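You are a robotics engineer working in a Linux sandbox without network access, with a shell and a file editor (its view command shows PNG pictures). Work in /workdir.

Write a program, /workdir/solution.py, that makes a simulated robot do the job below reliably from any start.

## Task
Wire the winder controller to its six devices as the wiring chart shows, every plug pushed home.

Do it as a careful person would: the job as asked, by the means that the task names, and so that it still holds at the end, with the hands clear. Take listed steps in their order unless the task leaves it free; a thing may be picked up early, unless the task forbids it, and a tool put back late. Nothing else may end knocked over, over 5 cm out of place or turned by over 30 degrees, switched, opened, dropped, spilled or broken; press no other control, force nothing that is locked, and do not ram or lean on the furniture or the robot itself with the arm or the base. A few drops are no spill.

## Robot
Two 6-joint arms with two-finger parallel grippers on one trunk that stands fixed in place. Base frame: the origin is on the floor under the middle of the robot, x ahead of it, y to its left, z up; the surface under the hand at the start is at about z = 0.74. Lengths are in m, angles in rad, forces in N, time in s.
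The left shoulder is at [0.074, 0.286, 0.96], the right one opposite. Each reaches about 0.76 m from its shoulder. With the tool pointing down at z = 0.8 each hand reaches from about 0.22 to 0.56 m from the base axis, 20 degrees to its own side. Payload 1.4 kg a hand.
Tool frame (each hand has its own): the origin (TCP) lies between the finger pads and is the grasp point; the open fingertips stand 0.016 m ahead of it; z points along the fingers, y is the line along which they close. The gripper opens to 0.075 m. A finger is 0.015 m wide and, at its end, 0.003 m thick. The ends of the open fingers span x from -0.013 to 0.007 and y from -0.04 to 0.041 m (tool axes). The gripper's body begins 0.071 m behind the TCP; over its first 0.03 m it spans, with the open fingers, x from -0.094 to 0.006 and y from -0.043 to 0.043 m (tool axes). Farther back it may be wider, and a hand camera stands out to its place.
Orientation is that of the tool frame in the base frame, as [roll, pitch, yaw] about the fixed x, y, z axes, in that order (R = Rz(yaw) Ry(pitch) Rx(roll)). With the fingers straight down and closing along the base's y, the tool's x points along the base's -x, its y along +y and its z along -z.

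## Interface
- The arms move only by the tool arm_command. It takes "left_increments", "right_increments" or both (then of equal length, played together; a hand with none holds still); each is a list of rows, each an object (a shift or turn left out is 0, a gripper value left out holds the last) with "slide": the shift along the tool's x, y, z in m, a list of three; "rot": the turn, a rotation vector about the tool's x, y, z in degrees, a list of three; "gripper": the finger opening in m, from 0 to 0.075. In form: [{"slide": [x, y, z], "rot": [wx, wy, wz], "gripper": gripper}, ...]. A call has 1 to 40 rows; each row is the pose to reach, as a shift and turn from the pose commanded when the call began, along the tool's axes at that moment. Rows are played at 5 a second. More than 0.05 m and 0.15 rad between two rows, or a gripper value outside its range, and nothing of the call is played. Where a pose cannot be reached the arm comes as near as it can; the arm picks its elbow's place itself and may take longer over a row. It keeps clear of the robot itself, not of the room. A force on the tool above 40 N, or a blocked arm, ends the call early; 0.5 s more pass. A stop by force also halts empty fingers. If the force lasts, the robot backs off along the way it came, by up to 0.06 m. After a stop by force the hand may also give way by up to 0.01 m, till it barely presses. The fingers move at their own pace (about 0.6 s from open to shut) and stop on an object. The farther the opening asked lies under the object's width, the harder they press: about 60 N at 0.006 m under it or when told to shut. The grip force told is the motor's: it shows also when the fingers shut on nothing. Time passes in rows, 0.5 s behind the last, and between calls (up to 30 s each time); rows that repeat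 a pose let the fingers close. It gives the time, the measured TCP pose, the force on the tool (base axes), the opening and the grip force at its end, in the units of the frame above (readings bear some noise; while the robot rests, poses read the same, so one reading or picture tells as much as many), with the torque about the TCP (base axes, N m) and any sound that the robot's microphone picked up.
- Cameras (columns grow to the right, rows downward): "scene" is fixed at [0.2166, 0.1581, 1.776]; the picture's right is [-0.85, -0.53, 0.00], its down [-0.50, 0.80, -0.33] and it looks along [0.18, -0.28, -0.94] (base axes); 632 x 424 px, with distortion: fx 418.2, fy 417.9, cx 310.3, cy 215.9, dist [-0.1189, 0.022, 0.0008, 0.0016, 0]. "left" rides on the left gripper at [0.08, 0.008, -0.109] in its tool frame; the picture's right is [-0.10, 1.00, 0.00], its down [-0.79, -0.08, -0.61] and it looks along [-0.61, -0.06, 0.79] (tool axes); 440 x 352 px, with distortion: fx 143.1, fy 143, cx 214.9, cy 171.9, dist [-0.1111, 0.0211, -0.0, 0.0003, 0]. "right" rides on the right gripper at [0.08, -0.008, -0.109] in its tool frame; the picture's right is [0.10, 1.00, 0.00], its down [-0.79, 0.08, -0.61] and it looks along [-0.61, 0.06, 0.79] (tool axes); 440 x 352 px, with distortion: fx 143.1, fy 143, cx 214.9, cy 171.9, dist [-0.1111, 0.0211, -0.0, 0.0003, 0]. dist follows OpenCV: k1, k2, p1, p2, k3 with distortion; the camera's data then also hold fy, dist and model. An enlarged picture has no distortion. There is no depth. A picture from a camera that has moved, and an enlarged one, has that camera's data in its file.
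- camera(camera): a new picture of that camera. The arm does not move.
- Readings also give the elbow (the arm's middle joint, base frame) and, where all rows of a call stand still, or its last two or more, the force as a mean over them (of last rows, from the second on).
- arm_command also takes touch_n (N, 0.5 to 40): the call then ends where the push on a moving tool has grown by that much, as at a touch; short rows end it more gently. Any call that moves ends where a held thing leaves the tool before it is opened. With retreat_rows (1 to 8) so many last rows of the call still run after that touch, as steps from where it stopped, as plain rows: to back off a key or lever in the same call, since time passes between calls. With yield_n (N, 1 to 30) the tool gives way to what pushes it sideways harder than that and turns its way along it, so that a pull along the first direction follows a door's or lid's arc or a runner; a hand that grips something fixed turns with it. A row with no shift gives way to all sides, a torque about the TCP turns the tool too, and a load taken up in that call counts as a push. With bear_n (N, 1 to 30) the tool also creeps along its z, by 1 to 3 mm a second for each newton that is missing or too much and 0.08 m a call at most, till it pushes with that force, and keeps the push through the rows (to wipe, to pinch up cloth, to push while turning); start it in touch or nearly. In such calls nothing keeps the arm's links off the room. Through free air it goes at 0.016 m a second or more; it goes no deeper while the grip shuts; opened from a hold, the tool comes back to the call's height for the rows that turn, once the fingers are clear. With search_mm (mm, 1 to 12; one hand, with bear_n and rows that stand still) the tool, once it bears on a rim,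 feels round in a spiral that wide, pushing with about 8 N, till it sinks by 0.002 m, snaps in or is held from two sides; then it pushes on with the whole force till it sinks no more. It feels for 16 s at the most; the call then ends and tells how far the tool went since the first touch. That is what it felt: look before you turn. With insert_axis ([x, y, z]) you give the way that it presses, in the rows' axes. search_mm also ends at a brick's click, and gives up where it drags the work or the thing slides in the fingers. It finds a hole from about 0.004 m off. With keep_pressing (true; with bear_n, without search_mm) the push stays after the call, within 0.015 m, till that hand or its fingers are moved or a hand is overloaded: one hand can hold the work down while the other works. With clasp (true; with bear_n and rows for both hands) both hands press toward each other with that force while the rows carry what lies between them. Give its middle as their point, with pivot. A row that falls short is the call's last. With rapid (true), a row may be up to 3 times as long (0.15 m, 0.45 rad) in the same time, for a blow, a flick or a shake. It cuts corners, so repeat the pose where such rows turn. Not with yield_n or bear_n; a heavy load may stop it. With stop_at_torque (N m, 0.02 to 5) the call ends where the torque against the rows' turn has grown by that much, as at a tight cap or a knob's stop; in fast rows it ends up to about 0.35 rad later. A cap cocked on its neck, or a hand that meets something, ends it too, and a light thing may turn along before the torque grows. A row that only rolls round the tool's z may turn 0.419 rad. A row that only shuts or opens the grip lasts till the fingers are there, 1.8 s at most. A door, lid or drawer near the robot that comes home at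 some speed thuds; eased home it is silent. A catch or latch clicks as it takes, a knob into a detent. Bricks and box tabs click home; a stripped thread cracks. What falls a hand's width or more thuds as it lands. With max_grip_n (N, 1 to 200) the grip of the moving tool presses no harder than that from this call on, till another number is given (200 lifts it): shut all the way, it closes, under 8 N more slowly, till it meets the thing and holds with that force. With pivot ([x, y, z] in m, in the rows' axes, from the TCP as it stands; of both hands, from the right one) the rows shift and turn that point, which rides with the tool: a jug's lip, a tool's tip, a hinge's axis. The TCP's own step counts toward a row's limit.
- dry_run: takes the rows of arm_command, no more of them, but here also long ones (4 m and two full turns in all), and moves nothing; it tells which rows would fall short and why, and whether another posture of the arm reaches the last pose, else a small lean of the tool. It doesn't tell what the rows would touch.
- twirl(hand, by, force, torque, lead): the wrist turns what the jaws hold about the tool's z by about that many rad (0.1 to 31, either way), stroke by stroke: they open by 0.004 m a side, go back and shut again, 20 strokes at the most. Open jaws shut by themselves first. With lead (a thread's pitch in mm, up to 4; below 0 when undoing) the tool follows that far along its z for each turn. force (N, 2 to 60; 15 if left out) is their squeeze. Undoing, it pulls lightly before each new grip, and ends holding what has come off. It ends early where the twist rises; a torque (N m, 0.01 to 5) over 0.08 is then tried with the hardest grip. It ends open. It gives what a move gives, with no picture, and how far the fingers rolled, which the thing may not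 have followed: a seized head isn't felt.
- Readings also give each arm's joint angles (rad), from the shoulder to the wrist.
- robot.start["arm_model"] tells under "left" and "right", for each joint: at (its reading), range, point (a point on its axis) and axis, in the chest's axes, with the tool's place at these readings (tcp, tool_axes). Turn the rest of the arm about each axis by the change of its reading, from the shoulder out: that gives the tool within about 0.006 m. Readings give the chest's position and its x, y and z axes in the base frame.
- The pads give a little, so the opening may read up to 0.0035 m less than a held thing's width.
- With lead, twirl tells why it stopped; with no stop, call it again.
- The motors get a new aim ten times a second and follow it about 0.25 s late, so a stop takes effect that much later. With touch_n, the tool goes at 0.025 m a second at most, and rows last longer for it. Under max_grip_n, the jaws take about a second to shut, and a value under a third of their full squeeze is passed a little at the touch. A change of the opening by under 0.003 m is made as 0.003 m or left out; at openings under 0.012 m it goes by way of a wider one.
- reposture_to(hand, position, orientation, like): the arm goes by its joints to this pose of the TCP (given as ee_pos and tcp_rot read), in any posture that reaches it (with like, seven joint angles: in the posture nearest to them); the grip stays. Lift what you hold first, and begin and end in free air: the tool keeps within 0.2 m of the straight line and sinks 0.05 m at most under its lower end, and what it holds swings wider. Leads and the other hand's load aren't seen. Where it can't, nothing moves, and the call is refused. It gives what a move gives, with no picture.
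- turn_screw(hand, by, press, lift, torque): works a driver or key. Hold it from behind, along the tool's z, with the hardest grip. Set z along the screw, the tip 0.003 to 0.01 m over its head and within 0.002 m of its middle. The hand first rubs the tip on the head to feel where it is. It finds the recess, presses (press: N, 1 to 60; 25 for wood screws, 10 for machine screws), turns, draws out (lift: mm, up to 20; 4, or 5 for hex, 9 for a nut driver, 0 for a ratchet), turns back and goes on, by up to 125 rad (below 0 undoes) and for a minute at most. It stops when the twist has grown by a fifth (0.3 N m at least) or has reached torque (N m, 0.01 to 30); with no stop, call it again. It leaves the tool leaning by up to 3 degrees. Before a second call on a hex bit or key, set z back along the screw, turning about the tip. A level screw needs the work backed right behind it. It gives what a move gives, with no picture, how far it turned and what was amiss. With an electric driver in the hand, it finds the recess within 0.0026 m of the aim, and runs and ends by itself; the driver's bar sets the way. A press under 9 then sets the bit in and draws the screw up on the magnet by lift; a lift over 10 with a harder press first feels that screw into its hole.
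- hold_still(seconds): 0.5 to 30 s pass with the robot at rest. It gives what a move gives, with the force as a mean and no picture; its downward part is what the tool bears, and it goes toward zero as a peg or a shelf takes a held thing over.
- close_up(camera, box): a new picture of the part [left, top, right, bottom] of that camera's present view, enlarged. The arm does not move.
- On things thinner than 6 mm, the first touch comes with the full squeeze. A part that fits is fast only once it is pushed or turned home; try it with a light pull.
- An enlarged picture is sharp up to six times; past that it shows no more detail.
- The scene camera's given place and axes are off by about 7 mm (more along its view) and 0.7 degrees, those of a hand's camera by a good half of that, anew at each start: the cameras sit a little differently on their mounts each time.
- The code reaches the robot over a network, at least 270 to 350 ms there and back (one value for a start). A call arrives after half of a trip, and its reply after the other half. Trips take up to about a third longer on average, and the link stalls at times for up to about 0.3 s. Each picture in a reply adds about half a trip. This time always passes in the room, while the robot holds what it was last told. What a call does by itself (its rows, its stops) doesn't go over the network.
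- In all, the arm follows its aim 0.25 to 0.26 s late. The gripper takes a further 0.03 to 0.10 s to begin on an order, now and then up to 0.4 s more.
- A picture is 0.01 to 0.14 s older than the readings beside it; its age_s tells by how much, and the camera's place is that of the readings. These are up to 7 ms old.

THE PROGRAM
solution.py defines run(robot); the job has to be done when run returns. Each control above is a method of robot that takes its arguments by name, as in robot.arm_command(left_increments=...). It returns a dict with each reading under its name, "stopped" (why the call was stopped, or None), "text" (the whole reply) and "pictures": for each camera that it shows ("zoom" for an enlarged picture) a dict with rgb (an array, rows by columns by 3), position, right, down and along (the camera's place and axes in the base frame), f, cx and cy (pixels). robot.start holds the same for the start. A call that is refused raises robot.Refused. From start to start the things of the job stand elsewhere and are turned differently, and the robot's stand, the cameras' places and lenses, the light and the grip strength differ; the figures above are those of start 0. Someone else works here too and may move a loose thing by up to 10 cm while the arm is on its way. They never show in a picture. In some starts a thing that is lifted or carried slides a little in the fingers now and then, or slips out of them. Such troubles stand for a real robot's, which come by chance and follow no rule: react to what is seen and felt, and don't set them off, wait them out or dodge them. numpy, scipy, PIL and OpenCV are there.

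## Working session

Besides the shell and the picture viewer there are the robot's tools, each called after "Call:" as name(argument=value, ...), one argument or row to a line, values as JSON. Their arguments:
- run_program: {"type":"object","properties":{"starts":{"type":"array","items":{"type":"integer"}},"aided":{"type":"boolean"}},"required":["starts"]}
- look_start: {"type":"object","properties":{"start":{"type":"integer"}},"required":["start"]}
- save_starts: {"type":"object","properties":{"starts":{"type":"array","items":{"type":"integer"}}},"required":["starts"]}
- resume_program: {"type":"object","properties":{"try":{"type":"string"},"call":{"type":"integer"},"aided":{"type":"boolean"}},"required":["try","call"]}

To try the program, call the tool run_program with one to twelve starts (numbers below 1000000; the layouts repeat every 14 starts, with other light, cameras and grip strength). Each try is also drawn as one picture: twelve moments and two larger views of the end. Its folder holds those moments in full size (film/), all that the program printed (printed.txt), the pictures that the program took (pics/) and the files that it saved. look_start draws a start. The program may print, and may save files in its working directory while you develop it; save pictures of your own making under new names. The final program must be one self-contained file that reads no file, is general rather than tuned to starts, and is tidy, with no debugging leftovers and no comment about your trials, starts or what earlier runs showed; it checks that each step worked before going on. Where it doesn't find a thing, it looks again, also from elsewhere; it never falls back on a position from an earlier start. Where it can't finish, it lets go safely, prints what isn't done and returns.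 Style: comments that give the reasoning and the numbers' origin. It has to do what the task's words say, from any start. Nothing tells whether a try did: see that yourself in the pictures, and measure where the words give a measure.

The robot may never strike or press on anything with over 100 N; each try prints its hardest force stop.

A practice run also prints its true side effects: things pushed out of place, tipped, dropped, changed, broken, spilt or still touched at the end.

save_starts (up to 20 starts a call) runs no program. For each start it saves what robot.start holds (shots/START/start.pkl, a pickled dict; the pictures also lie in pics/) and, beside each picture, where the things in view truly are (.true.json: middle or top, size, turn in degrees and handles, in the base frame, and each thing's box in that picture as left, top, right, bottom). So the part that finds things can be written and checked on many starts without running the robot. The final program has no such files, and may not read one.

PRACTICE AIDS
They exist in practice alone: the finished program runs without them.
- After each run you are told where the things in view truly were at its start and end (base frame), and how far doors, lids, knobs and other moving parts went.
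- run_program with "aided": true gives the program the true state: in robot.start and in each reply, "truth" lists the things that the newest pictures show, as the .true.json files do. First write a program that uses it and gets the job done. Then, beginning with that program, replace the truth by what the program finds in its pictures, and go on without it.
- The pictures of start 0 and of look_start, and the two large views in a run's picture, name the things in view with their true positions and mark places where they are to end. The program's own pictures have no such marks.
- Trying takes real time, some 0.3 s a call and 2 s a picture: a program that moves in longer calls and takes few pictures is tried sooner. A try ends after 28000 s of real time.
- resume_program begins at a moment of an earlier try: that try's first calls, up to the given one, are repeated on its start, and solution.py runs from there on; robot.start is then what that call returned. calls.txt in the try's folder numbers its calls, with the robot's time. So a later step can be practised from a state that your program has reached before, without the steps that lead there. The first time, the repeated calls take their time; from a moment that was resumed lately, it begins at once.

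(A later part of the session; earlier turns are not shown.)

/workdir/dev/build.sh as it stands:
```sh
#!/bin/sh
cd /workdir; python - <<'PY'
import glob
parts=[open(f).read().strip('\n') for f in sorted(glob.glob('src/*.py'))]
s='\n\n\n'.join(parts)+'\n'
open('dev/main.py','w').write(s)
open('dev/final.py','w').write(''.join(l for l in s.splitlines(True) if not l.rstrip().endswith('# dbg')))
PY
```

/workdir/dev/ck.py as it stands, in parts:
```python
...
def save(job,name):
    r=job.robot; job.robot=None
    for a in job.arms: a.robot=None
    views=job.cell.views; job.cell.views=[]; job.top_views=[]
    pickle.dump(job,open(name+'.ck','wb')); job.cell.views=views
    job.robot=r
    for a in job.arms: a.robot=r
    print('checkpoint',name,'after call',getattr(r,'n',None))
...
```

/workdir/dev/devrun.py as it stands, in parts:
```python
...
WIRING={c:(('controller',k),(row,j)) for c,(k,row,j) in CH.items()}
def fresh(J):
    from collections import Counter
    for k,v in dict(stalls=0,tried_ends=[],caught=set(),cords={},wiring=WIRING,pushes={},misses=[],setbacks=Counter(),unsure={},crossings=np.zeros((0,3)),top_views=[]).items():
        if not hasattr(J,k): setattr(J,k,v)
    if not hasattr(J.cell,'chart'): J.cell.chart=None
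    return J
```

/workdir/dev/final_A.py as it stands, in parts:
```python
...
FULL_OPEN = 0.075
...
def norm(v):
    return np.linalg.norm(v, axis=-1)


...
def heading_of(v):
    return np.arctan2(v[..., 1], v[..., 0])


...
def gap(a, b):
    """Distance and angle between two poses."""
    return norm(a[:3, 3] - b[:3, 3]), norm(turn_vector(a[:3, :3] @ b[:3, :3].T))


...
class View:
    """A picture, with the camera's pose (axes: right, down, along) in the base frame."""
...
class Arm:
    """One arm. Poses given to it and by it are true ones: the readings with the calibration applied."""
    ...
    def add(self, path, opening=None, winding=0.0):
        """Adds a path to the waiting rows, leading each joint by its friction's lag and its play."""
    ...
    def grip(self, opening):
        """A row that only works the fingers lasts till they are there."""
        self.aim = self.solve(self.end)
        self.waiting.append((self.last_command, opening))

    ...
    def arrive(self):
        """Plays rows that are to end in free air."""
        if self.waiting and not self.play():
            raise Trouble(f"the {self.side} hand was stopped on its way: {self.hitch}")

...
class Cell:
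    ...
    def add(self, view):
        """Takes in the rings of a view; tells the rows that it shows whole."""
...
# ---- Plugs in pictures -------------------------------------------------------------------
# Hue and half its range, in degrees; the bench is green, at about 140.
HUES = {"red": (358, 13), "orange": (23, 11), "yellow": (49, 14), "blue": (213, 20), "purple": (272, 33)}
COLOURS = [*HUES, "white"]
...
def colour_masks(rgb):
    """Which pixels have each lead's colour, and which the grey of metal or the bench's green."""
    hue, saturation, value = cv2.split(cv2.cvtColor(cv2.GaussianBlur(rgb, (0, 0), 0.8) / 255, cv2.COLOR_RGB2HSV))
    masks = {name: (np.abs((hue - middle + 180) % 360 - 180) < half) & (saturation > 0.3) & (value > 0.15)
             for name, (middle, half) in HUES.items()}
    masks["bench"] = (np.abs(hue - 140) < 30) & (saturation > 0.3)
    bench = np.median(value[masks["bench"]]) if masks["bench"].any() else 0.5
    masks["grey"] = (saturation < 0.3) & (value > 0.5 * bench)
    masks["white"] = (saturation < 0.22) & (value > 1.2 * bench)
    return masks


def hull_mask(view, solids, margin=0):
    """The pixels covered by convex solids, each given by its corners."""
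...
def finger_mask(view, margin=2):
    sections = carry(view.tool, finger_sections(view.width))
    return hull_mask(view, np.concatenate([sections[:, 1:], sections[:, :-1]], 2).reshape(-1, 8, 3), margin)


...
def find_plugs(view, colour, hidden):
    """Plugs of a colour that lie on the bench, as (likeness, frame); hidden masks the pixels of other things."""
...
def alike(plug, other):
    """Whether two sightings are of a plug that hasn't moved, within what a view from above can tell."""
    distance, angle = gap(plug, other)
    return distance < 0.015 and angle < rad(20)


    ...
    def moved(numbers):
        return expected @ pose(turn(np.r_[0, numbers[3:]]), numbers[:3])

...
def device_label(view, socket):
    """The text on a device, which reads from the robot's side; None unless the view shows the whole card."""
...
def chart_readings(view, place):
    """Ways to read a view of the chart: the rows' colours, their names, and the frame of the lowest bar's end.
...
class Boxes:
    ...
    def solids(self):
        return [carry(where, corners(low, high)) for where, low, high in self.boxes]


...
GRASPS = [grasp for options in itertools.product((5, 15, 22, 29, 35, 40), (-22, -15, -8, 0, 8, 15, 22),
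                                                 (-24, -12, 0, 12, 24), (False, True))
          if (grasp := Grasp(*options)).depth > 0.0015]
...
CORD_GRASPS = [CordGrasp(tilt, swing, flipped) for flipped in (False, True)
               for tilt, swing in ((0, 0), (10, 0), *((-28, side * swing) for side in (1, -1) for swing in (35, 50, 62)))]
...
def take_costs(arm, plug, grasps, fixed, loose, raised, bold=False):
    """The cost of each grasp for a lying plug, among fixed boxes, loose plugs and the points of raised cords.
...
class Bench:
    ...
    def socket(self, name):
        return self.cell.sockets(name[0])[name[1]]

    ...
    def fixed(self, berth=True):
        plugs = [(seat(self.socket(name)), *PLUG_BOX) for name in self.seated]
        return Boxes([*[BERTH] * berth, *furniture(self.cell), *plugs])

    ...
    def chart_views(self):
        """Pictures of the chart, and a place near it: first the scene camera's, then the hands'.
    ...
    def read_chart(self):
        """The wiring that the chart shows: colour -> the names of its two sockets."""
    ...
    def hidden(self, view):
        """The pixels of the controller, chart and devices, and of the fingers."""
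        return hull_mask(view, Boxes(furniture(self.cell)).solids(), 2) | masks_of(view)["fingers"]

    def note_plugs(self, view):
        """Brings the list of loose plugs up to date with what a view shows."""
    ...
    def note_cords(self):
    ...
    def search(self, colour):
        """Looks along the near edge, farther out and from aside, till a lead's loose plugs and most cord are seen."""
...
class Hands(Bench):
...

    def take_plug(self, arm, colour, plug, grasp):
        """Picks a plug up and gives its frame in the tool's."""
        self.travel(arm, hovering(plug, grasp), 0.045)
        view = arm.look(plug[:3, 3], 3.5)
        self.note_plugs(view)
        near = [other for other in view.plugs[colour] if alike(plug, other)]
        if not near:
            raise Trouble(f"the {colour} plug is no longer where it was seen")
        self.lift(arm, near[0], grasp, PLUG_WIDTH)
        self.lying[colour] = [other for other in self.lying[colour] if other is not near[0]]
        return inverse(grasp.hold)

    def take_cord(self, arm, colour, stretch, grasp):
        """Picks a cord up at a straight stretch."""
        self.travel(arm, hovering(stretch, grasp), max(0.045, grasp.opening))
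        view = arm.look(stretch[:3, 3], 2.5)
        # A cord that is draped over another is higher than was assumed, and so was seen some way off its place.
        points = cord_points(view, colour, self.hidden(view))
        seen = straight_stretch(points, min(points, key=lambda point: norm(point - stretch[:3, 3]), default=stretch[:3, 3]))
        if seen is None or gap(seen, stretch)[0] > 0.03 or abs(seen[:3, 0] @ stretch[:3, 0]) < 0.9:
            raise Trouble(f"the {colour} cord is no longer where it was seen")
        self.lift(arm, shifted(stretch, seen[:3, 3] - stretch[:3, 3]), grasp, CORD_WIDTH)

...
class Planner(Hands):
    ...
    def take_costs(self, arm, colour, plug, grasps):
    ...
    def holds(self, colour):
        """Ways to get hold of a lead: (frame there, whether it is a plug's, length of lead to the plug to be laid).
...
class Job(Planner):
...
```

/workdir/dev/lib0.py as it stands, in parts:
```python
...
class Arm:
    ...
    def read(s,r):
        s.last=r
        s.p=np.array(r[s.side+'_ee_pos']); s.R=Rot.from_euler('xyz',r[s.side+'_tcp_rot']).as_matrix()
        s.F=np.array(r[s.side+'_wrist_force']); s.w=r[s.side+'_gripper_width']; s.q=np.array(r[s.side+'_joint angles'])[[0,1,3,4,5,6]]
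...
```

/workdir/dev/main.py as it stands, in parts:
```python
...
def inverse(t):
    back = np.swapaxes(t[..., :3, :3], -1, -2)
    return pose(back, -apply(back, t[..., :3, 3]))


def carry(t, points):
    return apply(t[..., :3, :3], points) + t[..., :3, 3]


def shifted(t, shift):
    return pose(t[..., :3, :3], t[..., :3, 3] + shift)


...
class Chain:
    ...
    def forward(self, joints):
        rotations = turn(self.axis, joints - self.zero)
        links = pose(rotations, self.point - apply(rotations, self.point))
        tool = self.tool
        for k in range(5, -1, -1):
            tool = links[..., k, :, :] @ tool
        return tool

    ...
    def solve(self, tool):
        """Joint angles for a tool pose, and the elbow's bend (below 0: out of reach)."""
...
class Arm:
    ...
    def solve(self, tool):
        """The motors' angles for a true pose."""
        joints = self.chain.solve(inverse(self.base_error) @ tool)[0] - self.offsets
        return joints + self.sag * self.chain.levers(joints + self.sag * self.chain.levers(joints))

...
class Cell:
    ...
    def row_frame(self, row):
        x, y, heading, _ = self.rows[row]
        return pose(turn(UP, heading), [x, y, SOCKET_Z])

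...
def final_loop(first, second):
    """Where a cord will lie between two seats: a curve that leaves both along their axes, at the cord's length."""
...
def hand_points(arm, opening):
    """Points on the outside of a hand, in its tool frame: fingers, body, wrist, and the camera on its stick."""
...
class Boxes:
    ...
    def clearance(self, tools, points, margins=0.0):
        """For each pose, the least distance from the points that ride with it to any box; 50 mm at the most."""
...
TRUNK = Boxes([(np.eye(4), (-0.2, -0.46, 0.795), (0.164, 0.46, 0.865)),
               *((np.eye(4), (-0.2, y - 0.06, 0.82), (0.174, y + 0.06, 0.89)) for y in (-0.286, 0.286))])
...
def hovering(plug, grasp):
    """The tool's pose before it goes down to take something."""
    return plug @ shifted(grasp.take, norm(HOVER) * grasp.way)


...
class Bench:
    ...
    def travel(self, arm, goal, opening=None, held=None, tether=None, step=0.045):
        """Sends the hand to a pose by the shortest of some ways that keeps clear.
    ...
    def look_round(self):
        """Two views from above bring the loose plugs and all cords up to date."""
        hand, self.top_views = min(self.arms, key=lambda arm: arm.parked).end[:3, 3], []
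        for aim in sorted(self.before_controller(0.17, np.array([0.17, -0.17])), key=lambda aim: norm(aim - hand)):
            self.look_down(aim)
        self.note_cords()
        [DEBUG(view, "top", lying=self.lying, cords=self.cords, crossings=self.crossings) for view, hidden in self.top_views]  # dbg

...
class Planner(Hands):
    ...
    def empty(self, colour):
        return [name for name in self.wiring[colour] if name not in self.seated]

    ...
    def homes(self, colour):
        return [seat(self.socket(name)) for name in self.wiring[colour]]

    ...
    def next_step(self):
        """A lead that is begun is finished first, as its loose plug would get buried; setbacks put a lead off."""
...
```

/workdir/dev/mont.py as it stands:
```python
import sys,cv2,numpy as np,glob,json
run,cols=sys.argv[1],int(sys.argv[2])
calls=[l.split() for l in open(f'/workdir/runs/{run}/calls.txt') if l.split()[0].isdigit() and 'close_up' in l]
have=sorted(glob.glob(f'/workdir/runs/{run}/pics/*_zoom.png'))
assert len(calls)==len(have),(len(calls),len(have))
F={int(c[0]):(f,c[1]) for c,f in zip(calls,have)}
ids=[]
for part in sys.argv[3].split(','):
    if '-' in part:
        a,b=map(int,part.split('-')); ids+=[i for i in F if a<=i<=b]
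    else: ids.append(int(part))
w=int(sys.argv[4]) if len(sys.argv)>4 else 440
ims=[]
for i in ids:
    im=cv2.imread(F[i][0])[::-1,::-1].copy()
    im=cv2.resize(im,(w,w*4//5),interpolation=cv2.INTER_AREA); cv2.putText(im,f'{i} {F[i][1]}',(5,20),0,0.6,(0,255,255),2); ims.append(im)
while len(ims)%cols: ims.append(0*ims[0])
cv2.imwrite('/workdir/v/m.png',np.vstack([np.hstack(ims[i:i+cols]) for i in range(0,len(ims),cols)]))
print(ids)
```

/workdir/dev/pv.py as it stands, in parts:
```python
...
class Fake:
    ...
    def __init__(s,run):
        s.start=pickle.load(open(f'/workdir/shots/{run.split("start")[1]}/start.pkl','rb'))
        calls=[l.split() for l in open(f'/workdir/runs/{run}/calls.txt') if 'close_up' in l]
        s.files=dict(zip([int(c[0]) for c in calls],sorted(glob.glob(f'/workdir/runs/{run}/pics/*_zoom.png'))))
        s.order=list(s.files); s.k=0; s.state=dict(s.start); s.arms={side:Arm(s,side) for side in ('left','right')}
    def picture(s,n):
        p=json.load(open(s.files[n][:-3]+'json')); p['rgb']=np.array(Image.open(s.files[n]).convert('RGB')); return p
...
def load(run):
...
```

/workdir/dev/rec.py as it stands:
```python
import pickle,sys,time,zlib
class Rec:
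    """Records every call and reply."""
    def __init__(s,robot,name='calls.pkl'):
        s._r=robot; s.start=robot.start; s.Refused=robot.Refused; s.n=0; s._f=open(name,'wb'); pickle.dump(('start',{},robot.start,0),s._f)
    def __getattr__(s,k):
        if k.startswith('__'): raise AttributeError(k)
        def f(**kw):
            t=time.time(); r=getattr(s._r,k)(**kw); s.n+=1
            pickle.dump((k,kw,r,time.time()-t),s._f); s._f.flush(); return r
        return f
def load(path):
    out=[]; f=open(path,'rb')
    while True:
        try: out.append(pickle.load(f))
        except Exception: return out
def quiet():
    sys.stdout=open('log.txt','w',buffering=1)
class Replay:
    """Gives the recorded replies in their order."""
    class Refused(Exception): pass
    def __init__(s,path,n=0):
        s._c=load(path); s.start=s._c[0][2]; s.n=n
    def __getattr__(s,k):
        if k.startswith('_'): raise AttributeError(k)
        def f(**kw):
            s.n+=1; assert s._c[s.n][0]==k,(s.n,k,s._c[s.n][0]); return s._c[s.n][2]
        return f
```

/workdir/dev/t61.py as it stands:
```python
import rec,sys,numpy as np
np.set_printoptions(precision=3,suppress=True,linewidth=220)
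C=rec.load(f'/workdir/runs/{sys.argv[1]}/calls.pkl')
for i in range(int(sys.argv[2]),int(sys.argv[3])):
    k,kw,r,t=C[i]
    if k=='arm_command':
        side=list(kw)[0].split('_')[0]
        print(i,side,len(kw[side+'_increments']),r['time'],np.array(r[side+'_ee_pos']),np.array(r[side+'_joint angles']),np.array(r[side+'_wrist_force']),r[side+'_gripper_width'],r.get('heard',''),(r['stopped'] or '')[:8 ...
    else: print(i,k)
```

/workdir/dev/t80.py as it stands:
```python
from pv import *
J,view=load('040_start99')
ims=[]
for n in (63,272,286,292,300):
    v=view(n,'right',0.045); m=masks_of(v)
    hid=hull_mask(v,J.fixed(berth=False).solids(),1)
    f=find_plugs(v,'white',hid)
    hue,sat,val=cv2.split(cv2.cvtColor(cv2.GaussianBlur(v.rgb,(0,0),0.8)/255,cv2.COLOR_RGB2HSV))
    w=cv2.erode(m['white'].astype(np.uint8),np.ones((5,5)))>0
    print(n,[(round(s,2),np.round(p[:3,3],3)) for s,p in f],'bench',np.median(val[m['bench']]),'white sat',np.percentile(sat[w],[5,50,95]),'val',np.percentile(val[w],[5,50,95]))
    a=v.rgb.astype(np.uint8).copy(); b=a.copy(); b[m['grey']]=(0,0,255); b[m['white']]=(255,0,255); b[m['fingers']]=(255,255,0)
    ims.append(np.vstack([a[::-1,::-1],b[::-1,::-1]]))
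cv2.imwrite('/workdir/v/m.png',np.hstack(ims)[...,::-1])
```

```bash
cd /workdir/dev && cat > t84.py <<'EOF'
from devrun import *
import main
main.DEBUG=lambda *a,**k:None
R=rec.Replay('/workdir/runs/039_start110/calls.pkl',83)
J=fresh(ck.load('/workdir/runs/039_start110/s4.ck',R)); J.look_round(); s=J.next_step(); arm=s.arm
print(s.colour,s.hold[:3,3])
J.travel(arm,hovering(s.hold,s.grasp),0.045)
for i,(c,o) in enumerate(arm.waiting):
    print(i+1,np.round(c[:3,3],3),[round(float(TRUNK.clearance(c,hand_points(arm,w))),4) for w in (0.025,0.045,0.075)])
t=s.hold@s.grasp.take
for h in (0,0.01,0.02,0.03,0.04):
    c=arm.chain.forward(arm.solve(shifted(t,h*s.hold[:3,:3]@s.grasp.way))); print(h,[round(float(TRUNK.clearance(c,hand_points(arm,w))),4) for w in (0.025,0.045,0.075)])
EOF
python t84.py | tail -22; python t61.py 039_start110 84 92
```

```text
    red rank 0.7 outlook 5.8 2.7 right ('right', 2) [0.223 0.183]
    orange rank 7.2 outlook 11.5 6.0 right ('left', 0) [0.31 0.26]
    yellow rank 6.5 outlook 9.5 11.3 right ('left', 2) [0.285 0.14 ]
    purple rank 10.1 outlook 14.0 7.7 right ('left', 1) [0.367 0.132]
red [0.223  0.1832 0.7485]
1 [0.223 0.106 0.971] [0.05, 0.05, 0.05]
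2 [0.225 0.111 0.958] [0.05, 0.05, 0.05]
3 [0.226 0.117 0.945] [0.05, 0.05, 0.05]
4 [0.225 0.122 0.92 ] [0.05, 0.05, 0.05]
5 [0.224 0.128 0.907] [0.05, 0.05, 0.0445]
6 [0.223 0.134 0.893] [0.0486, 0.0421, 0.0332]
7 [0.222 0.14  0.88 ] [0.0425, 0.0352, 0.0245]
8 [0.221 0.145 0.866] [0.0368, 0.0294, 0.0178]
9 [0.222 0.153 0.856] [0.0324, 0.0251, 0.0142]
10 [0.223 0.162 0.846] [0.029, 0.0213, 0.0101]
11 [0.222 0.167 0.832] [0.0245, 0.0163, 0.005]
12 [0.217 0.163 0.796] [0.0116, 0.002, -0.0095]
0 [0.0066, -0.0031, -0.0176]
0.01 [0.0081, -0.0016, -0.0161]
0.02 [0.0096, -0.0001, -0.0135]
0.03 [0.0111, 0.0014, -0.0106]
0.04 [0.0127, 0.004, -0.0065]
84 right 13 222.3 [ 0.306 -0.217  0.99 ] [0.251 0.134 0.    1.651 1.386 1.543 0.342] [-1.   0.  -2.4] 0.0745   []
85 close_up
86 right 9 225.8 [0.226 0.099 0.981] [1.19  0.559 0.    1.087 1.3   1.819 0.986] [-2.9 -9.3 -4.3] 0.0745   []
87 close_up
88 right 12 233.1 [0.218 0.169 0.813] [ 1.155  0.789  0.     1.435  0.506  1.251 -0.169] [-1.4 -3.4  1.7] 0.0445   ["row 12 (row 12: the arm would meet the robot's body; short by 0.006 m and 0.0 rad)"]
89 right 12 236.4 [0.226 0.097 0.973] [1.183 0.559 0.    1.121 1.278 1.806 0.972] [-2.3 -4.6 -2.7] 0.0745   []
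90 close_up
91 right 9 239.9 [ 0.306 -0.215  0.993] [0.265 0.154 0.    1.62  1.414 1.555 0.356] [-6.7 -0.4 -3.4] 0.0745   []
```

```bash
cd /workdir && python - <<'EOF'
import glob
files={f:open(f).read() for f in glob.glob('src/*.py')}
def sub(old,new):
    hits=[f for f in files if old in files[f]]
    assert len(hits)==1 and files[hits[0]].count(old)==1,(old,hits)
    files[hits[0]]=files[hits[0]].replace(old,new)
sub('''# Hue and half its range, in degrees; the bench is green, at about 140.
''','''BENCH_GREEN = np.float32([0.56, 1, 0.74])          # red, green and blue, in a light that shows the white lead white
# Hue and half its range, in degrees.
''')
sub('''    """Which pixels have each lead's colour, and which the grey of metal or the bench's green."""
    hue, saturation, value = cv2.split(cv2.cvtColor(cv2.GaussianBlur(rgb, (0, 0), 0.8) / 255, cv2.COLOR_RGB2HSV))
''','''    """Which pixels have each lead's colour, and which the grey of metal. The bench tells the colour cast and brightness."""
    rgb = cv2.GaussianBlur(rgb, (0, 0), 0.8) / 255
    green = rgb[rgb[..., 1] > 1.15 * rgb[..., ::2].max(2) + 0.02]
    bench = np.median(green, 0) if len(green) > 0.05 * rgb[..., 0].size else 0.5 * BENCH_GREEN
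    hue, saturation, value = cv2.split(cv2.cvtColor(rgb * BENCH_GREEN * bench[1] / bench, cv2.COLOR_RGB2HSV))
''')
sub('''    masks["bench"] = (np.abs(hue - 140) < 30) & (saturation > 0.3)
    bench = np.median(value[masks["bench"]]) if masks["bench"].any() else 0.5
    masks["grey"] = (saturation < 0.3) & (value > 0.5 * bench)
    masks["white"] = (saturation < 0.22) & (value > 1.2 * bench)
''','''    masks["grey"] = (saturation < 0.3) & (value > 0.5 * bench[1])
    masks["white"] = (saturation < 0.22) & (value > 1.2 * bench[1])
''')
sub('''    def take_plug(self, arm, colour, plug, grasp):
        """Picks a plug up and gives its frame in the tool's."""
        self.travel(arm, hovering(plug, grasp), 0.045)
''','''    def hover(self, arm, lying, grasp):
        """Sends the hand over what it is to take, with the fingers wide of the camera's view unless the trunk is near."""
        tool, opening = hovering(lying, grasp), max(0.045, grasp.opening)
        if TRUNK.clearance(tool, hand_points(arm, FULL_OPEN)) < 0.02:
            opening = grasp.opening
            arm.grip(opening)
            arm.arrive()
        self.travel(arm, tool, opening)

    def take_plug(self, arm, colour, plug, grasp):
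        """Picks a plug up and gives its frame in the tool's."""
        self.hover(arm, plug, grasp)
''')
sub('''        self.travel(arm, hovering(stretch, grasp), max(0.045, grasp.opening))
''','''        self.hover(arm, stretch, grasp)
''')
for f in files: open(f,'w').write(files[f])
EOF
sh dev/build.sh; cd dev; python t80.py; cat > t85.py <<'EOF'
# plugs found with the old and the new colour masks, over all logged top and hover views
from devrun import *
import main,glob,importlib.util
spec=importlib.util.spec_from_file_location('old','/workdir/dev/final_A.py'); old=importlib.util.module_from_spec(spec); spec.loader.exec_module(old)
from collections import Counter
tot=Counter()
for run in sys.argv[1:]:
    J=fresh(ck.load(f'/workdir/runs/{run}/s0.ck',None)); solids=J.fixed(berth=False).solids()
    for i,(tag,rgb,cam,tool,f,c,w,k) in enumerate(rec.load(f'/workdir/runs/{run}/views.pkl')):
        if tag not in ('top','hover'): continue
        res=[]
        for M in (old,main):
            v=M.View.__new__(M.View); v.rgb=rgb.astype(np.float32); v.camera,v.tool,v.f,v.centre,v.width,v.dist=cam,tool,f,c,w,np.zeros(5)
            hid=M.hull_mask(v,solids,1)
            res.append({col:[(s,p) for s,p in M.find_plugs(v,col,hid) if p[2,3]>0] for col in COLOURS})
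        for col in COLOURS:
            for a,b,name in ((res[0],res[1],'lost'),(res[1],res[0],'gained')):
                for s,p in a[col]:
                    o=max([t for t,q in b[col] if alike(p,q)],default=0)
                    if s>0.7: tot[col,name=='lost' and 'old' or 'new']+=1
                    if s>0.7 and o<0.62: print(run,i,tag,col,name,round(s,2),round(o,2),np.round(p[:2,3],3))
print(sorted(tot.items()))
EOF
(python t85.py 039_start109 032_start119 032_start108 > /tmp/a.txt &  python t85.py 039_start110 030_start105 034_start106 > /tmp/b.txt; wait); cat /tmp/a.txt /tmp/b.txt
```

```text
survey: misfit 0.29 {'controller': [0.515, -0.105, -0.017, -0.006], 'right': [0.365, -0.444, -1.591, -0.006], 'left': [0.374, 0.237, 1.564, -0.001]}
032_start119 28 top yellow lost 0.85 0.53 [0.433 0.238]
032_start119 41 top yellow lost 0.85 0.53 [0.433 0.237]
[(('blue', 'new'), 38), (('blue', 'old'), 32), (('orange', 'new'), 45), (('orange', 'old'), 45), (('purple', 'new'), 79), (('purple', 'old'), 79), (('red', 'new'), 63), (('red', 'old'), 62), (('white', 'new'), 72), (('white', 'old'), 72), (('yellow', 'new'), 68), (('yellow', 'old'), 70)]
039_start110 5 top blue lost 0.75 0.5 [ 0.342 -0.391]
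039_start110 10 top white lost 0.83 0.62 [0.317 0.156]
039_start110 13 top blue lost 0.88 0.44 [ 0.346 -0.391]
039_start110 54 top yellow gained 0.74 0.53 [0.444 0.286]
039_start110 69 top red gained 0.88 0.61 [ 0.248 -0.39 ]
030_start105 72 hover yellow gained 0.71 0.62 [ 0.418 -0.016]
[(('blue', 'new'), 52), (('blue', 'old'), 56), (('orange', 'new'), 48), (('orange', 'old'), 47), (('purple', 'new'), 63), (('purple', 'old'), 62), (('red', 'new'), 105), (('red', 'old'), 104), (('white', 'new'), 73), (('white', 'old'), 73), (('yellow', 'new'), 83), (('yellow', 'old'), 79)]Traceback (most recent call last):
  File "/workdir/dev/t80.py", line 10, in <module>
    print(n,[(round(s,2),np.round(p[:3,3],3)) for s,p in f],'bench',np.median(val[m['bench']]),'white sat',np.percentile(sat[w],[5,50,95]),'val',np.percentile(val[w],[5,50,95]))
                                                                                  ~^^^^^^^^^
KeyError: 'bench'
```

```bash
cd /workdir/dev && sed -i "s/,'bench',np.median(val\[m\['bench'\]\])//" t80.py && python t80.py | cut -c1-100; cat t76.py | head -30; cat ../runs/037_start103/solution.py
```

```text
survey: misfit 0.29 {'controller': [0.515, -0.105, -0.017, -0.006], 'right': [0.365, -0.444, -1.591,
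63 [(np.float64(1.0), array([0.362, 0.159, 0.748]))] white sat [0.2038 0.218  0.233 ] val [0.6248 0.
272 [(np.float64(1.0), array([ 0.372, -0.318,  0.748]))] white sat [0.1674 0.2142 0.2375] val [0.602
286 [(np.float64(1.0), array([ 0.246, -0.02 ,  0.748]))] white sat [0.2079 0.2254 0.2446] val [0.709
292 [(np.float64(1.0), array([ 0.243, -0.02 ,  0.748]))] white sat [0.192  0.2178 0.244 ] val [0.612
300 [(np.float64(1.0), array([ 0.247, -0.021,  0.748]))] white sat [0.2064 0.2192 0.238 ] val [0.599
from devrun import *
import main
main.DEBUG=lambda *a,**k:None
run=sys.argv[1]
R=rec.Replay(f'/workdir/runs/{run}/calls.pkl',0)
J=Job(R); J.survey()
lines=[]
orig=main.text_line
def tl(grey):
    r=orig(grey); lines.append((grey,r)); return r
main.text_line=tl
try: print(J.read_chart())
except Trouble as e: print(e)
print(len(lines))
ims=[]
for g,r in lines[:90]:
    a=cv2.resize(np.clip(g,0,255).astype(np.uint8),(240,100)); b=cv2.resize(np.clip(r[0]/max(r[0].max(),1e-6)*255,0,255).astype(np.uint8),(240,24))
    im=np.vstack([a,b]); cv2.putText(im,f'{len(ims)} {r[1]:.1f}',(2,14),0,0.45,255,1); ims.append(im)
while len(ims)%7: ims.append(0*ims[0])
cv2.imwrite('/workdir/v/m.png',np.vstack([np.hstack(ims[i:i+7]) for i in range(0,len(ims),7)]))
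import sys
sys.path.insert(0,'/workdir/dev')
from devrun import *
def run(robot):
    robot=rec.Rec(robot); rec.quiet()
    J=Job(robot); J.survey()
    devices=[(row,k) for row in ("left","right") for k in range(3)]
    labels={n:[] for n in devices}
    for view,name in itertools.product(J.cell.views,devices):
        if norm(view.eye-J.socket(name)[:3,3])<0.4 and (text:=device_label(view,J.socket(name))): labels[name].append(text)
    C=J.cell.row_frame('controller')
    for view,place in J.chart_views():
        DEBUG(view,'chart'); m=match_chart(list(chart_readings(view,place)),labels)
        print('place',carry(inverse(C),place),m and (m[0]==WIRING,carry(inverse(C),m[1][:3,3]),round(math.degrees(heading_of(m[1][:3,0])))))
```

View /workdir/v/m.png

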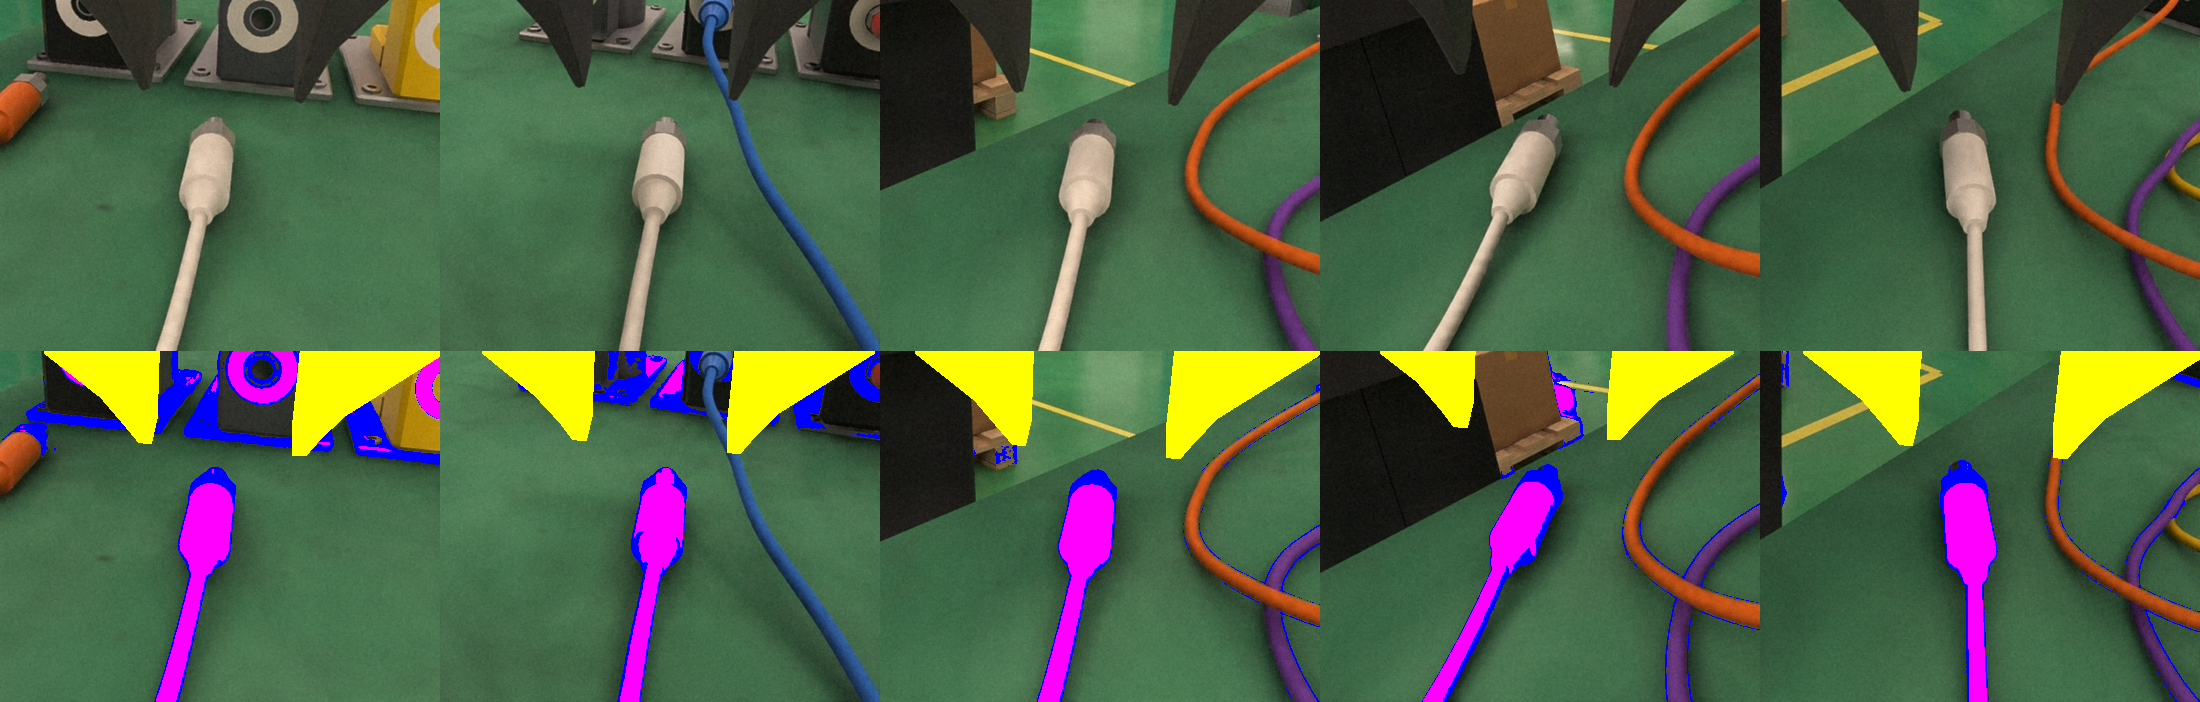

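```bash
cd /workdir/dev && cat > t86.py <<'EOF'
from pv import *
import pv,re,io,contextlib
def quietly(f,*a):
    with contextlib.redirect_stdout(io.StringIO()): return f(*a)
def labels_of(J):
    devices=[(row,k) for row in ("left","right") for k in range(3)]; labels={n:[] for n in devices}
    for view,name in itertools.product(J.cell.views,devices):
        if norm(view.eye-J.socket(name)[:3,3])<0.4 and (text:=device_label(view,J.socket(name))): labels[name].append(text)
    return labels
for run in sys.argv[1:]:
    if run.startswith('040'):
        J,view=quietly(load,run)
    else:
        R=rec.Replay(f'/workdir/runs/{run}/calls.pkl',0); J=Job(R); quietly(J.survey)
    labels=labels_of(J); out=[]
    try:
        for v,place in J.chart_views():
            m=quietly(match_chart,list(chart_readings(v,place)),labels); out.append(m and m[0]==WIRING)
            if not run.startswith('038'): break
    except (AssertionError,IndexError): pass
    print(run,out)
EOF
python t86.py 038_start100 038_start103 038_start104 038_start111 039_start109 039_start110 040_start99 040_start102 040_start117 040_start125 2>&1 | tail -12
cat > t87.py <<'EOF'
# the state after the first look round, for every layout
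from pv import *
import re,io,contextlib,os
os.makedirs('/workdir/dev/first',exist_ok=True)
for run in sys.argv[1:]:
  with contextlib.redirect_stdout(io.StringIO()):
    if run.startswith('040'):
        J,view=load(run); R=J.robot
        Arm.take_bearings_=Arm.take_bearings
        def tb(arm,share=1.0): Arm.take_bearings_(arm,share); R.arms[arm.side].command=arm.command.copy()
        Arm.take_bearings=tb; J.wiring=J.read_chart(); J.look_round(); Arm.take_bearings=Arm.take_bearings_
    else:
        n=int(re.search('checkpoint s0 after call (\\d+)',open(f'/workdir/runs/{run}/log.txt').read())[1])
        R=rec.Replay(f'/workdir/runs/{run}/calls.pkl',n); J=fresh(ck.load(f'/workdir/runs/{run}/s0.ck',R)); J.pushes={}; J.look_round()
    L=int(run.split('start')[1])%14; ck.save(J,f'/workdir/dev/first/L{L}')
  print(L,run,{c:(len(J.lying[c]),len(J.cords[c])) for c in COLOURS})
EOF
python t87.py 032_start112 040_start99 032_start100 030_start101 040_start102 040_start117 034_start104 032_start119 034_start106 034_start121 032_start108 039_start109 039_start110 040_start125 2>&1 | tail -30
```

```text
  File "/workdir/dev/t86.py", line 4, in quietly
    with contextlib.redirect_stdout(io.StringIO()): return f(*a)
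                                                           ~^^^^
  File "/workdir/dev/pv.py", line 29, in load
    Arm.take_bearings=tb; J.survey(); Arm.take_bearings=orig
                          ~~~~~~~~^^
  File "/workdir/dev/main.py", line 1455, in survey
    self.find_row(arm, row, slant, distance, zoom)
    ~~~~~~~~~~~~~^^^^^^^^^^^^^^^^^^^^^^^^^^^^^^^^^
  File "/workdir/dev/main.py", line 1442, in find_row
    raise Trouble(f"the {row} sockets were not found")
main.Trouble: the right sockets were not found
0 032_start112 {'red': (2, 261), 'orange': (2, 310), 'yellow': (2, 352), 'blue': (2, 554), 'purple': (2, 228), 'white': (2, 335)}
1 040_start99 {'red': (2, 254), 'orange': (2, 316), 'yellow': (2, 333), 'blue': (2, 428), 'purple': (2, 209), 'white': (2, 304)}
2 032_start100 {'red': (1, 247), 'orange': (2, 304), 'yellow': (2, 336), 'blue': (2, 431), 'purple': (2, 298), 'white': (2, 398)}
3 030_start101 {'red': (2, 237), 'orange': (2, 292), 'yellow': (2, 337), 'blue': (2, 322), 'purple': (2, 296), 'white': (2, 277)}
4 040_start102 {'red': (2, 249), 'orange': (2, 301), 'yellow': (2, 334), 'blue': (2, 331), 'purple': (1, 29), 'white': (2, 354)}
5 040_start117 {'red': (2, 213), 'orange': (2, 288), 'yellow': (2, 316), 'blue': (2, 482), 'purple': (2, 277), 'white': (2, 279)}
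6 034_start104 {'red': (1, 142), 'orange': (2, 283), 'yellow': (2, 317), 'blue': (2, 477), 'purple': (2, 257), 'white': (2, 297)}
7 032_start119 {'red': (2, 232), 'orange': (2, 294), 'yellow': (2, 329), 'blue': (2, 381), 'purple': (2, 279), 'white': (2, 271)}
8 034_start106 {'red': (2, 256), 'orange': (2, 307), 'yellow': (2, 334), 'blue': (2, 260), 'purple': (2, 303), 'white': (2, 304)}
9 034_start121 {'red': (0, 25), 'orange': (2, 267), 'yellow': (2, 294), 'blue': (2, 448), 'purple': (2, 292), 'white': (2, 245)}
10 032_start108 {'red': (2, 261), 'orange': (2, 297), 'yellow': (2, 299), 'blue': (1, 0), 'purple': (2, 297), 'white': (2, 315)}
11 039_start109 {'red': (2, 261), 'orange': (2, 298), 'yellow': (2, 330), 'blue': (2, 421), 'purple': (2, 277), 'white': (2, 395)}
12 039_start110 {'red': (1, 125), 'orange': (2, 274), 'yellow': (2, 288), 'blue': (2, 415), 'purple': (2, 310), 'white': (2, 252)}
Traceback (most recent call last):
  File "/workdir/dev/t87.py", line 8, in <module>
    J,view=load(run); R=J.robot
           ~~~~^^^^^
  File "/workdir/dev/pv.py", line 29, in load
    Arm.take_bearings=tb; J.survey(); Arm.take_bearings=orig
                          ~~~~~~~~^^
  File "/workdir/dev/main.py", line 1455, in survey
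    self.find_row(arm, row, slant, distance, zoom)
    ~~~~~~~~~~~~~^^^^^^^^^^^^^^^^^^^^^^^^^^^^^^^^^
  File "/workdir/dev/main.py", line 1442, in find_row
    raise Trouble(f"the {row} sockets were not found")
main.Trouble: the right sockets were not found
```

```bash
cd /workdir/dev && python - <<'EOF'
s=open('pv.py').read()
s=s.replace("s.order=list(s.files);","s.order=[n for n in s.files if not (n+1 in s.files and s.picture(n)['f']==s.picture(n+1)['f'])];")
open('pv.py','w').write(s)
EOF
python t87.py 040_start125; python t86.py 038_start100 038_start103 038_start104 038_start111 039_start109 039_start110 040_start99 040_start102 040_start117 040_start125 2>&1 | tail -12
cat > t88.py <<'EOF'
# the order that the planner would take on each layout, if every step went well
from devrun import *
import main,io,contextlib,time
main.DEBUG=lambda *a,**k:None
verbose='-v' in sys.argv
for L in [a for a in sys.argv[1:] if a!='-v']:
    J=fresh(ck.load(f'/workdir/dev/first/L{L}.ck',None)); J.search=lambda *a:None; J.pushes={}
    C=inverse(J.cell.row_frame('controller')); out=[]
    edge={c:round(0.32+min([carry(C,p[:3,3])[0] for p in J.lying[c]]+[np.percentile(carry(C,J.cords[c])[:,0],3) if len(J.cords[c]) else 0]),3) for c in COLOURS}
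    while any(J.empty(c) for c in COLOURS):
        with contextlib.redirect_stdout(sys.stdout if verbose else io.StringIO()): s=J.next_step()
        if s is None: out.append('NONE'); break
        out.append(f"{s.colour}{'' if isinstance(s,Connection) else '*'} {s.cost:.0f}{s.arm.side[0]}")
        if verbose: print(' ->',out[-1])
        for name in J.wiring[s.colour]: J.seated[name]=s.colour
        J.lying[s.colour]=[]; J.cords[s.colour]=final_loop(*J.homes(s.colour)); J.setbacks.clear()
    print(L,' | '.join(out),'   edge',{c:float(v) for c,v in edge.items() if v<0.1},flush=True)
EOF
(python t88.py 0 1 2 3 4 5 6 > /tmp/a.txt & python t88.py 7 8 9 10 11 12 13 > /tmp/b.txt; wait); cat /tmp/a.txt /tmp/b.txt
```

```text
13 040_start125 {'red': (1, 203), 'orange': (2, 280), 'yellow': (2, 304), 'blue': (2, 329), 'purple': (2, 144), 'white': (2, 284)}
038_start100 [True, True, True, True, True, True, None]
038_start103 [True, None, None, None, None, True, True]
038_start104 [True, True, None, None, True, True, True]
038_start111 [True, None, None]
039_start109 [True]
039_start110 [True]
040_start99 [True]
040_start102 [True]
040_start117 [True]
040_start125 [True]
0 blue 3r | white 2r | purple 12r | red 1r | orange 11r | yellow 31r    edge {'red': 0.044, 'orange': 0.067, 'white': 0.001}
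1 blue 7r | white 1r | yellow 14r | purple 9r | red 2r | orange 10r    edge {'red': 0.046, 'orange': 0.081, 'white': 0.002}
2 blue 1r | purple 10r | white 7r | red 1r | orange 9r | yellow 18r    edge {'red': 0.055}
3 yellow 9l | purple 9r | white 4r | red 3r | blue* 8r | orange 12r    edge {'red': 0.039}
4 blue 2r | white 2r | orange 5r | yellow 15l | purple 18l | red 5r    edge {'red': 0.029, 'white': 0.0}
5 blue 6r | white 2r | orange 6r | purple 10r | red 6r | yellow 12l    edge {'red': 0.029, 'orange': 0.07}
6 blue 1r | white 0r | red 4r | orange 9r | purple 11r | yellow 18r    edge {'red': 0.031, 'orange': 0.028}
7 blue 2r | red 3r | purple 12r | white 3r | orange 11r | yellow 20r    edge {'red': 0.031}
8 blue 2r | white 5r | orange 5r | purple 10r | red 5r | yellow 26r    edge {'red': 0.032, 'orange': 0.085, 'white': 0.001}
9 purple 6r | blue 6r | white 1r | orange 8r | yellow 12r | NONE    edge {'red': 0.025, 'orange': 0.067}
10 white 1r | red 1r | orange 7r | purple 11r | yellow 14r | NONE    edge {'red': 0.041, 'white': 0.001}
11 blue 4r | white 2r | red 1r | yellow 14l | purple 18r | orange 10r    edge {'red': 0.035, 'orange': 0.094, 'white': 0.0}
12 blue 3r | white 1r | red 4r | orange 12r | purple 14r | yellow 18r    edge {'red': 0.05, 'orange': 0.099}
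13 blue 2r | white 1r | orange 7r | yellow 11r | purple 18l | red 6r    edge {'red': 0.039, 'orange': 0.098}
```

```bash
cd /workdir/dev && cat > t89.py <<'EOF'
# how far loose leads near the edge were moved by the steps on other leads
from devrun import *
import re,glob
for run in ('030_start101','030_start105','032_start100','032_start108','032_start112','032_start119','034_start104','034_start106','034_start121','039_start109','039_start110'):
    log=open(f'/workdir/runs/{run}/log.txt').read(); parts=re.split(r'checkpoint (s\d+) after call \d+\n',log)
    states=[]
    for name,text in zip(parts[1::2],parts[2::2]):
        m=re.search(r'^(Connection|Relaying) (\w+) (\w+).*',text,re.M); tops=[int(x) for x in re.findall(r'\[view (\d+) top',text)]
        if m and tops: states.append((tops[-1],m[0],m[2]))
    V=rec.load(f'/workdir/runs/{run}/views.pkl'); J=ck.load(f'/workdir/runs/{run}/s0.ck',None); C=inverse(J.cell.row_frame('controller'))
    line=[]; done=set()
    for (a,text,col),(b,_,_) in zip(states,states[1:]):
        done.add(col)
        A,B=V[a][7]['lying'],V[b][7]['lying']; moved=[]
        for c in COLOURS:
            if c in done: continue
            for p in A[c]:
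                if not B[c]: continue
                q=min(B[c],key=lambda q:gap(p,q)[0]); e0,e1=(0.32+carry(C,x[:3,3])[0] for x in (p,q))
                if e0<0.11 and 0.012<gap(p,q)[0]<0.2: moved.append(f'{c} {e0*1000:.0f}->{e1*1000:.0f} (y{p[1,3]:.2f}, {gap(p,q)[0]*1000:.0f}mm)')
        second='spot None' in text
        line.append(f"{col}{'2' if second else '1'}"+(f" {moved}" if moved else ''))
    print(run,' | '.join(line))
EOF
python t89.py
```

```text
030_start101 yellow1 | yellow2 | purple1 | purple2 | purple2 | blue1 | blue1 | blue2 | white1 | red1 | red2 | orange1 | orange2 | white1
030_start105 blue1 | blue2 | orange1 | orange2 | yellow1 | purple1 | yellow2 | white1 | white1 | purple2 | yellow2 | white2 | red1 | red1 | red1 | red2 | purple1 | purple2 | yellow2
032_start100 blue1 ['red 77->89 (y0.16, 12mm)'] | blue2 | white1 | white2 | red1 | red2 | orange1 | purple1 | purple1 | purple1 | purple2 | purple2 | purple1 | purple2 | orange1 | yellow1 | yellow1 | yellow2 | orange1 | orange2
032_start108 white1 | white2 | red1 | red2 | orange1 | orange2 | purple1 | purple1 | purple2 | yellow1 | yellow2 | blue1 | blue1 | blue1
032_start112 blue1 | blue2 | white1 | white2 | white2 | orange1 | orange2 | yellow1 | yellow2 | purple1 | purple2 | red1
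032_start119 blue1 | blue2 | orange1 | orange2 | yellow1 | yellow2 | purple1 | purple1 | purple2 | white1 | white1 | white2 | white2 | red1 | red1 | red2
034_start104 blue1 | blue1 | blue2 | white1 | white2 | orange1 | orange2 | purple1 | yellow1 | yellow1 | yellow2 | yellow2 | purple1 | purple1 | purple1
034_start106 blue1 | blue2 | white1 | white2 | purple1 | purple2 | orange1 | orange2 | red1 | red2 | yellow1
034_start121 purple1 | purple2 | yellow1 | yellow2 | blue1 | blue2 | orange1 | orange2 | white1 | white1 | white2
039_start109 blue1 | blue2 | red1 | red2 | white1 | white2 | orange1 | orange1 | orange2 | purple1 | purple2 | yellow1
039_start110 blue1 | blue2 | white1 | white2 | red1 | yellow1 | orange1 | orange2 | purple1 | purple2 | yellow1 | yellow2 | red1 | red1 | red2
```

```bash
cd /workdir/dev && cat >> pv.py <<'EOF'
def auto(view,n,width=0.075):
    vs=[view(n,side,width) for side in ('left','right')]
    return min(vs,key=lambda v: v.rgb.max(2)[finger_mask(v,0)].mean() if finger_mask(v,0).any() else 255)
def replay_looks(J,view,ns):
    J.top_views=[]
    for n in ns:
        v=auto(view,n); J.note_plugs(v); J.top_views.append((v,J.hidden(v)))
    J.note_cords()
EOF
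cat > t90.py <<'EOF'
from pv import *
J,view=load('040_start125'); J.search=lambda *a:None
J.cell.chart=ck.load('/workdir/dev/first/L13.ck',None).cell.chart
J.seated={n:c for c in COLOURS if c!='purple' for n in WIRING[c]}; J.lying={c:[] for c in COLOURS}; J.setbacks['purple']=3
for ns in ((290,292,294,296,298,301,303,305,307),(309,311,313,315,317,319,321),(323,325,327,329,331,333,335,337,339)):
    replay_looks(J,view,ns)
    print([v.arm.side[0] for v,h in J.top_views],[(np.round(p[:3,3],3),round(math.degrees(heading_of(p[:3,0])))) for p in J.lying['purple']],J.crossings,len(J.cords['purple']))
    for hold,at_plug,length in J.holds('purple'):
        print('  hold',np.round(hold[:3,3],3),at_plug,round(length,2),[round(J.take_costs(a,'purple',hold,GRASPS if at_plug else CORD_GRASPS).min(),1) for a in J.arms])
    s=J.next_step(); print('->',s and (type(s).__name__,s.cost,s.arm.side))
ck.save(J,'/workdir/dev/first/stall125')
EOF
python t90.py; cd ..; python dev/mont.py 040_start125 5 309-415 380
```

```text
survey: misfit 0.22 {'controller': [0.482, -0.097, 0.0, -0.008], 'right': [0.336, -0.44, -1.578, -0.003], 'left': [0.334, 0.245, 1.576, -0.001]}
['l', 'l', 'l', 'l', 'l', 'r', 'r', 'r', 'r'] [] [] 391
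    purple rank 25.0 outlook 26.0 None
-> None
['l', 'r', 'r', 'r', 'r', 'r', 'r'] [] [] 305
  hold [0.447 0.103 0.748] False 0.38 [np.float64(14.1), np.float64(15.8)]
    purple rank 25.0 outlook 26.0 None
-> ('Relaying', np.float64(18.34065523509716), 'left')
['r', 'r', 'l', 'r', 'r', 'r', 'r', 'r', 'r'] [] [] 375
    purple rank 25.0 outlook 26.0 None
-> None
[309, 311, 313, 315, 317, 319, 321, 323, 325, 327, 329, 331, 333, 335, 337, 339, 341, 343, 345, 347, 349, 351, 353, 355, 357, 359, 361, 363, 365, 367, 369, 371, 373, 375, 377, 383, 385, 387, 393, 396, 398, 400, 406, 410, 412, 415]Traceback (most recent call last):
  File "/workdir/dev/t90.py", line 11, in <module>
    ck.save(J,'/workdir/dev/first/stall125')
    ~~~~~~~^^^^^^^^^^^^^^^^^^^^^^^^^^^^^^^^^
  File "/workdir/dev/ck.py", line 6, in save
    pickle.dump(job,open(name+'.ck','wb')); job.cell.views=views
    ~~~~~~~~~~~^^^^^^^^^^^^^^^^^^^^^^^^^^^
_pickle.PicklingError: Can't pickle <function <lambda> at 0x7faf38ac6480>: attribute lookup <lambda> on __main__ failed
```

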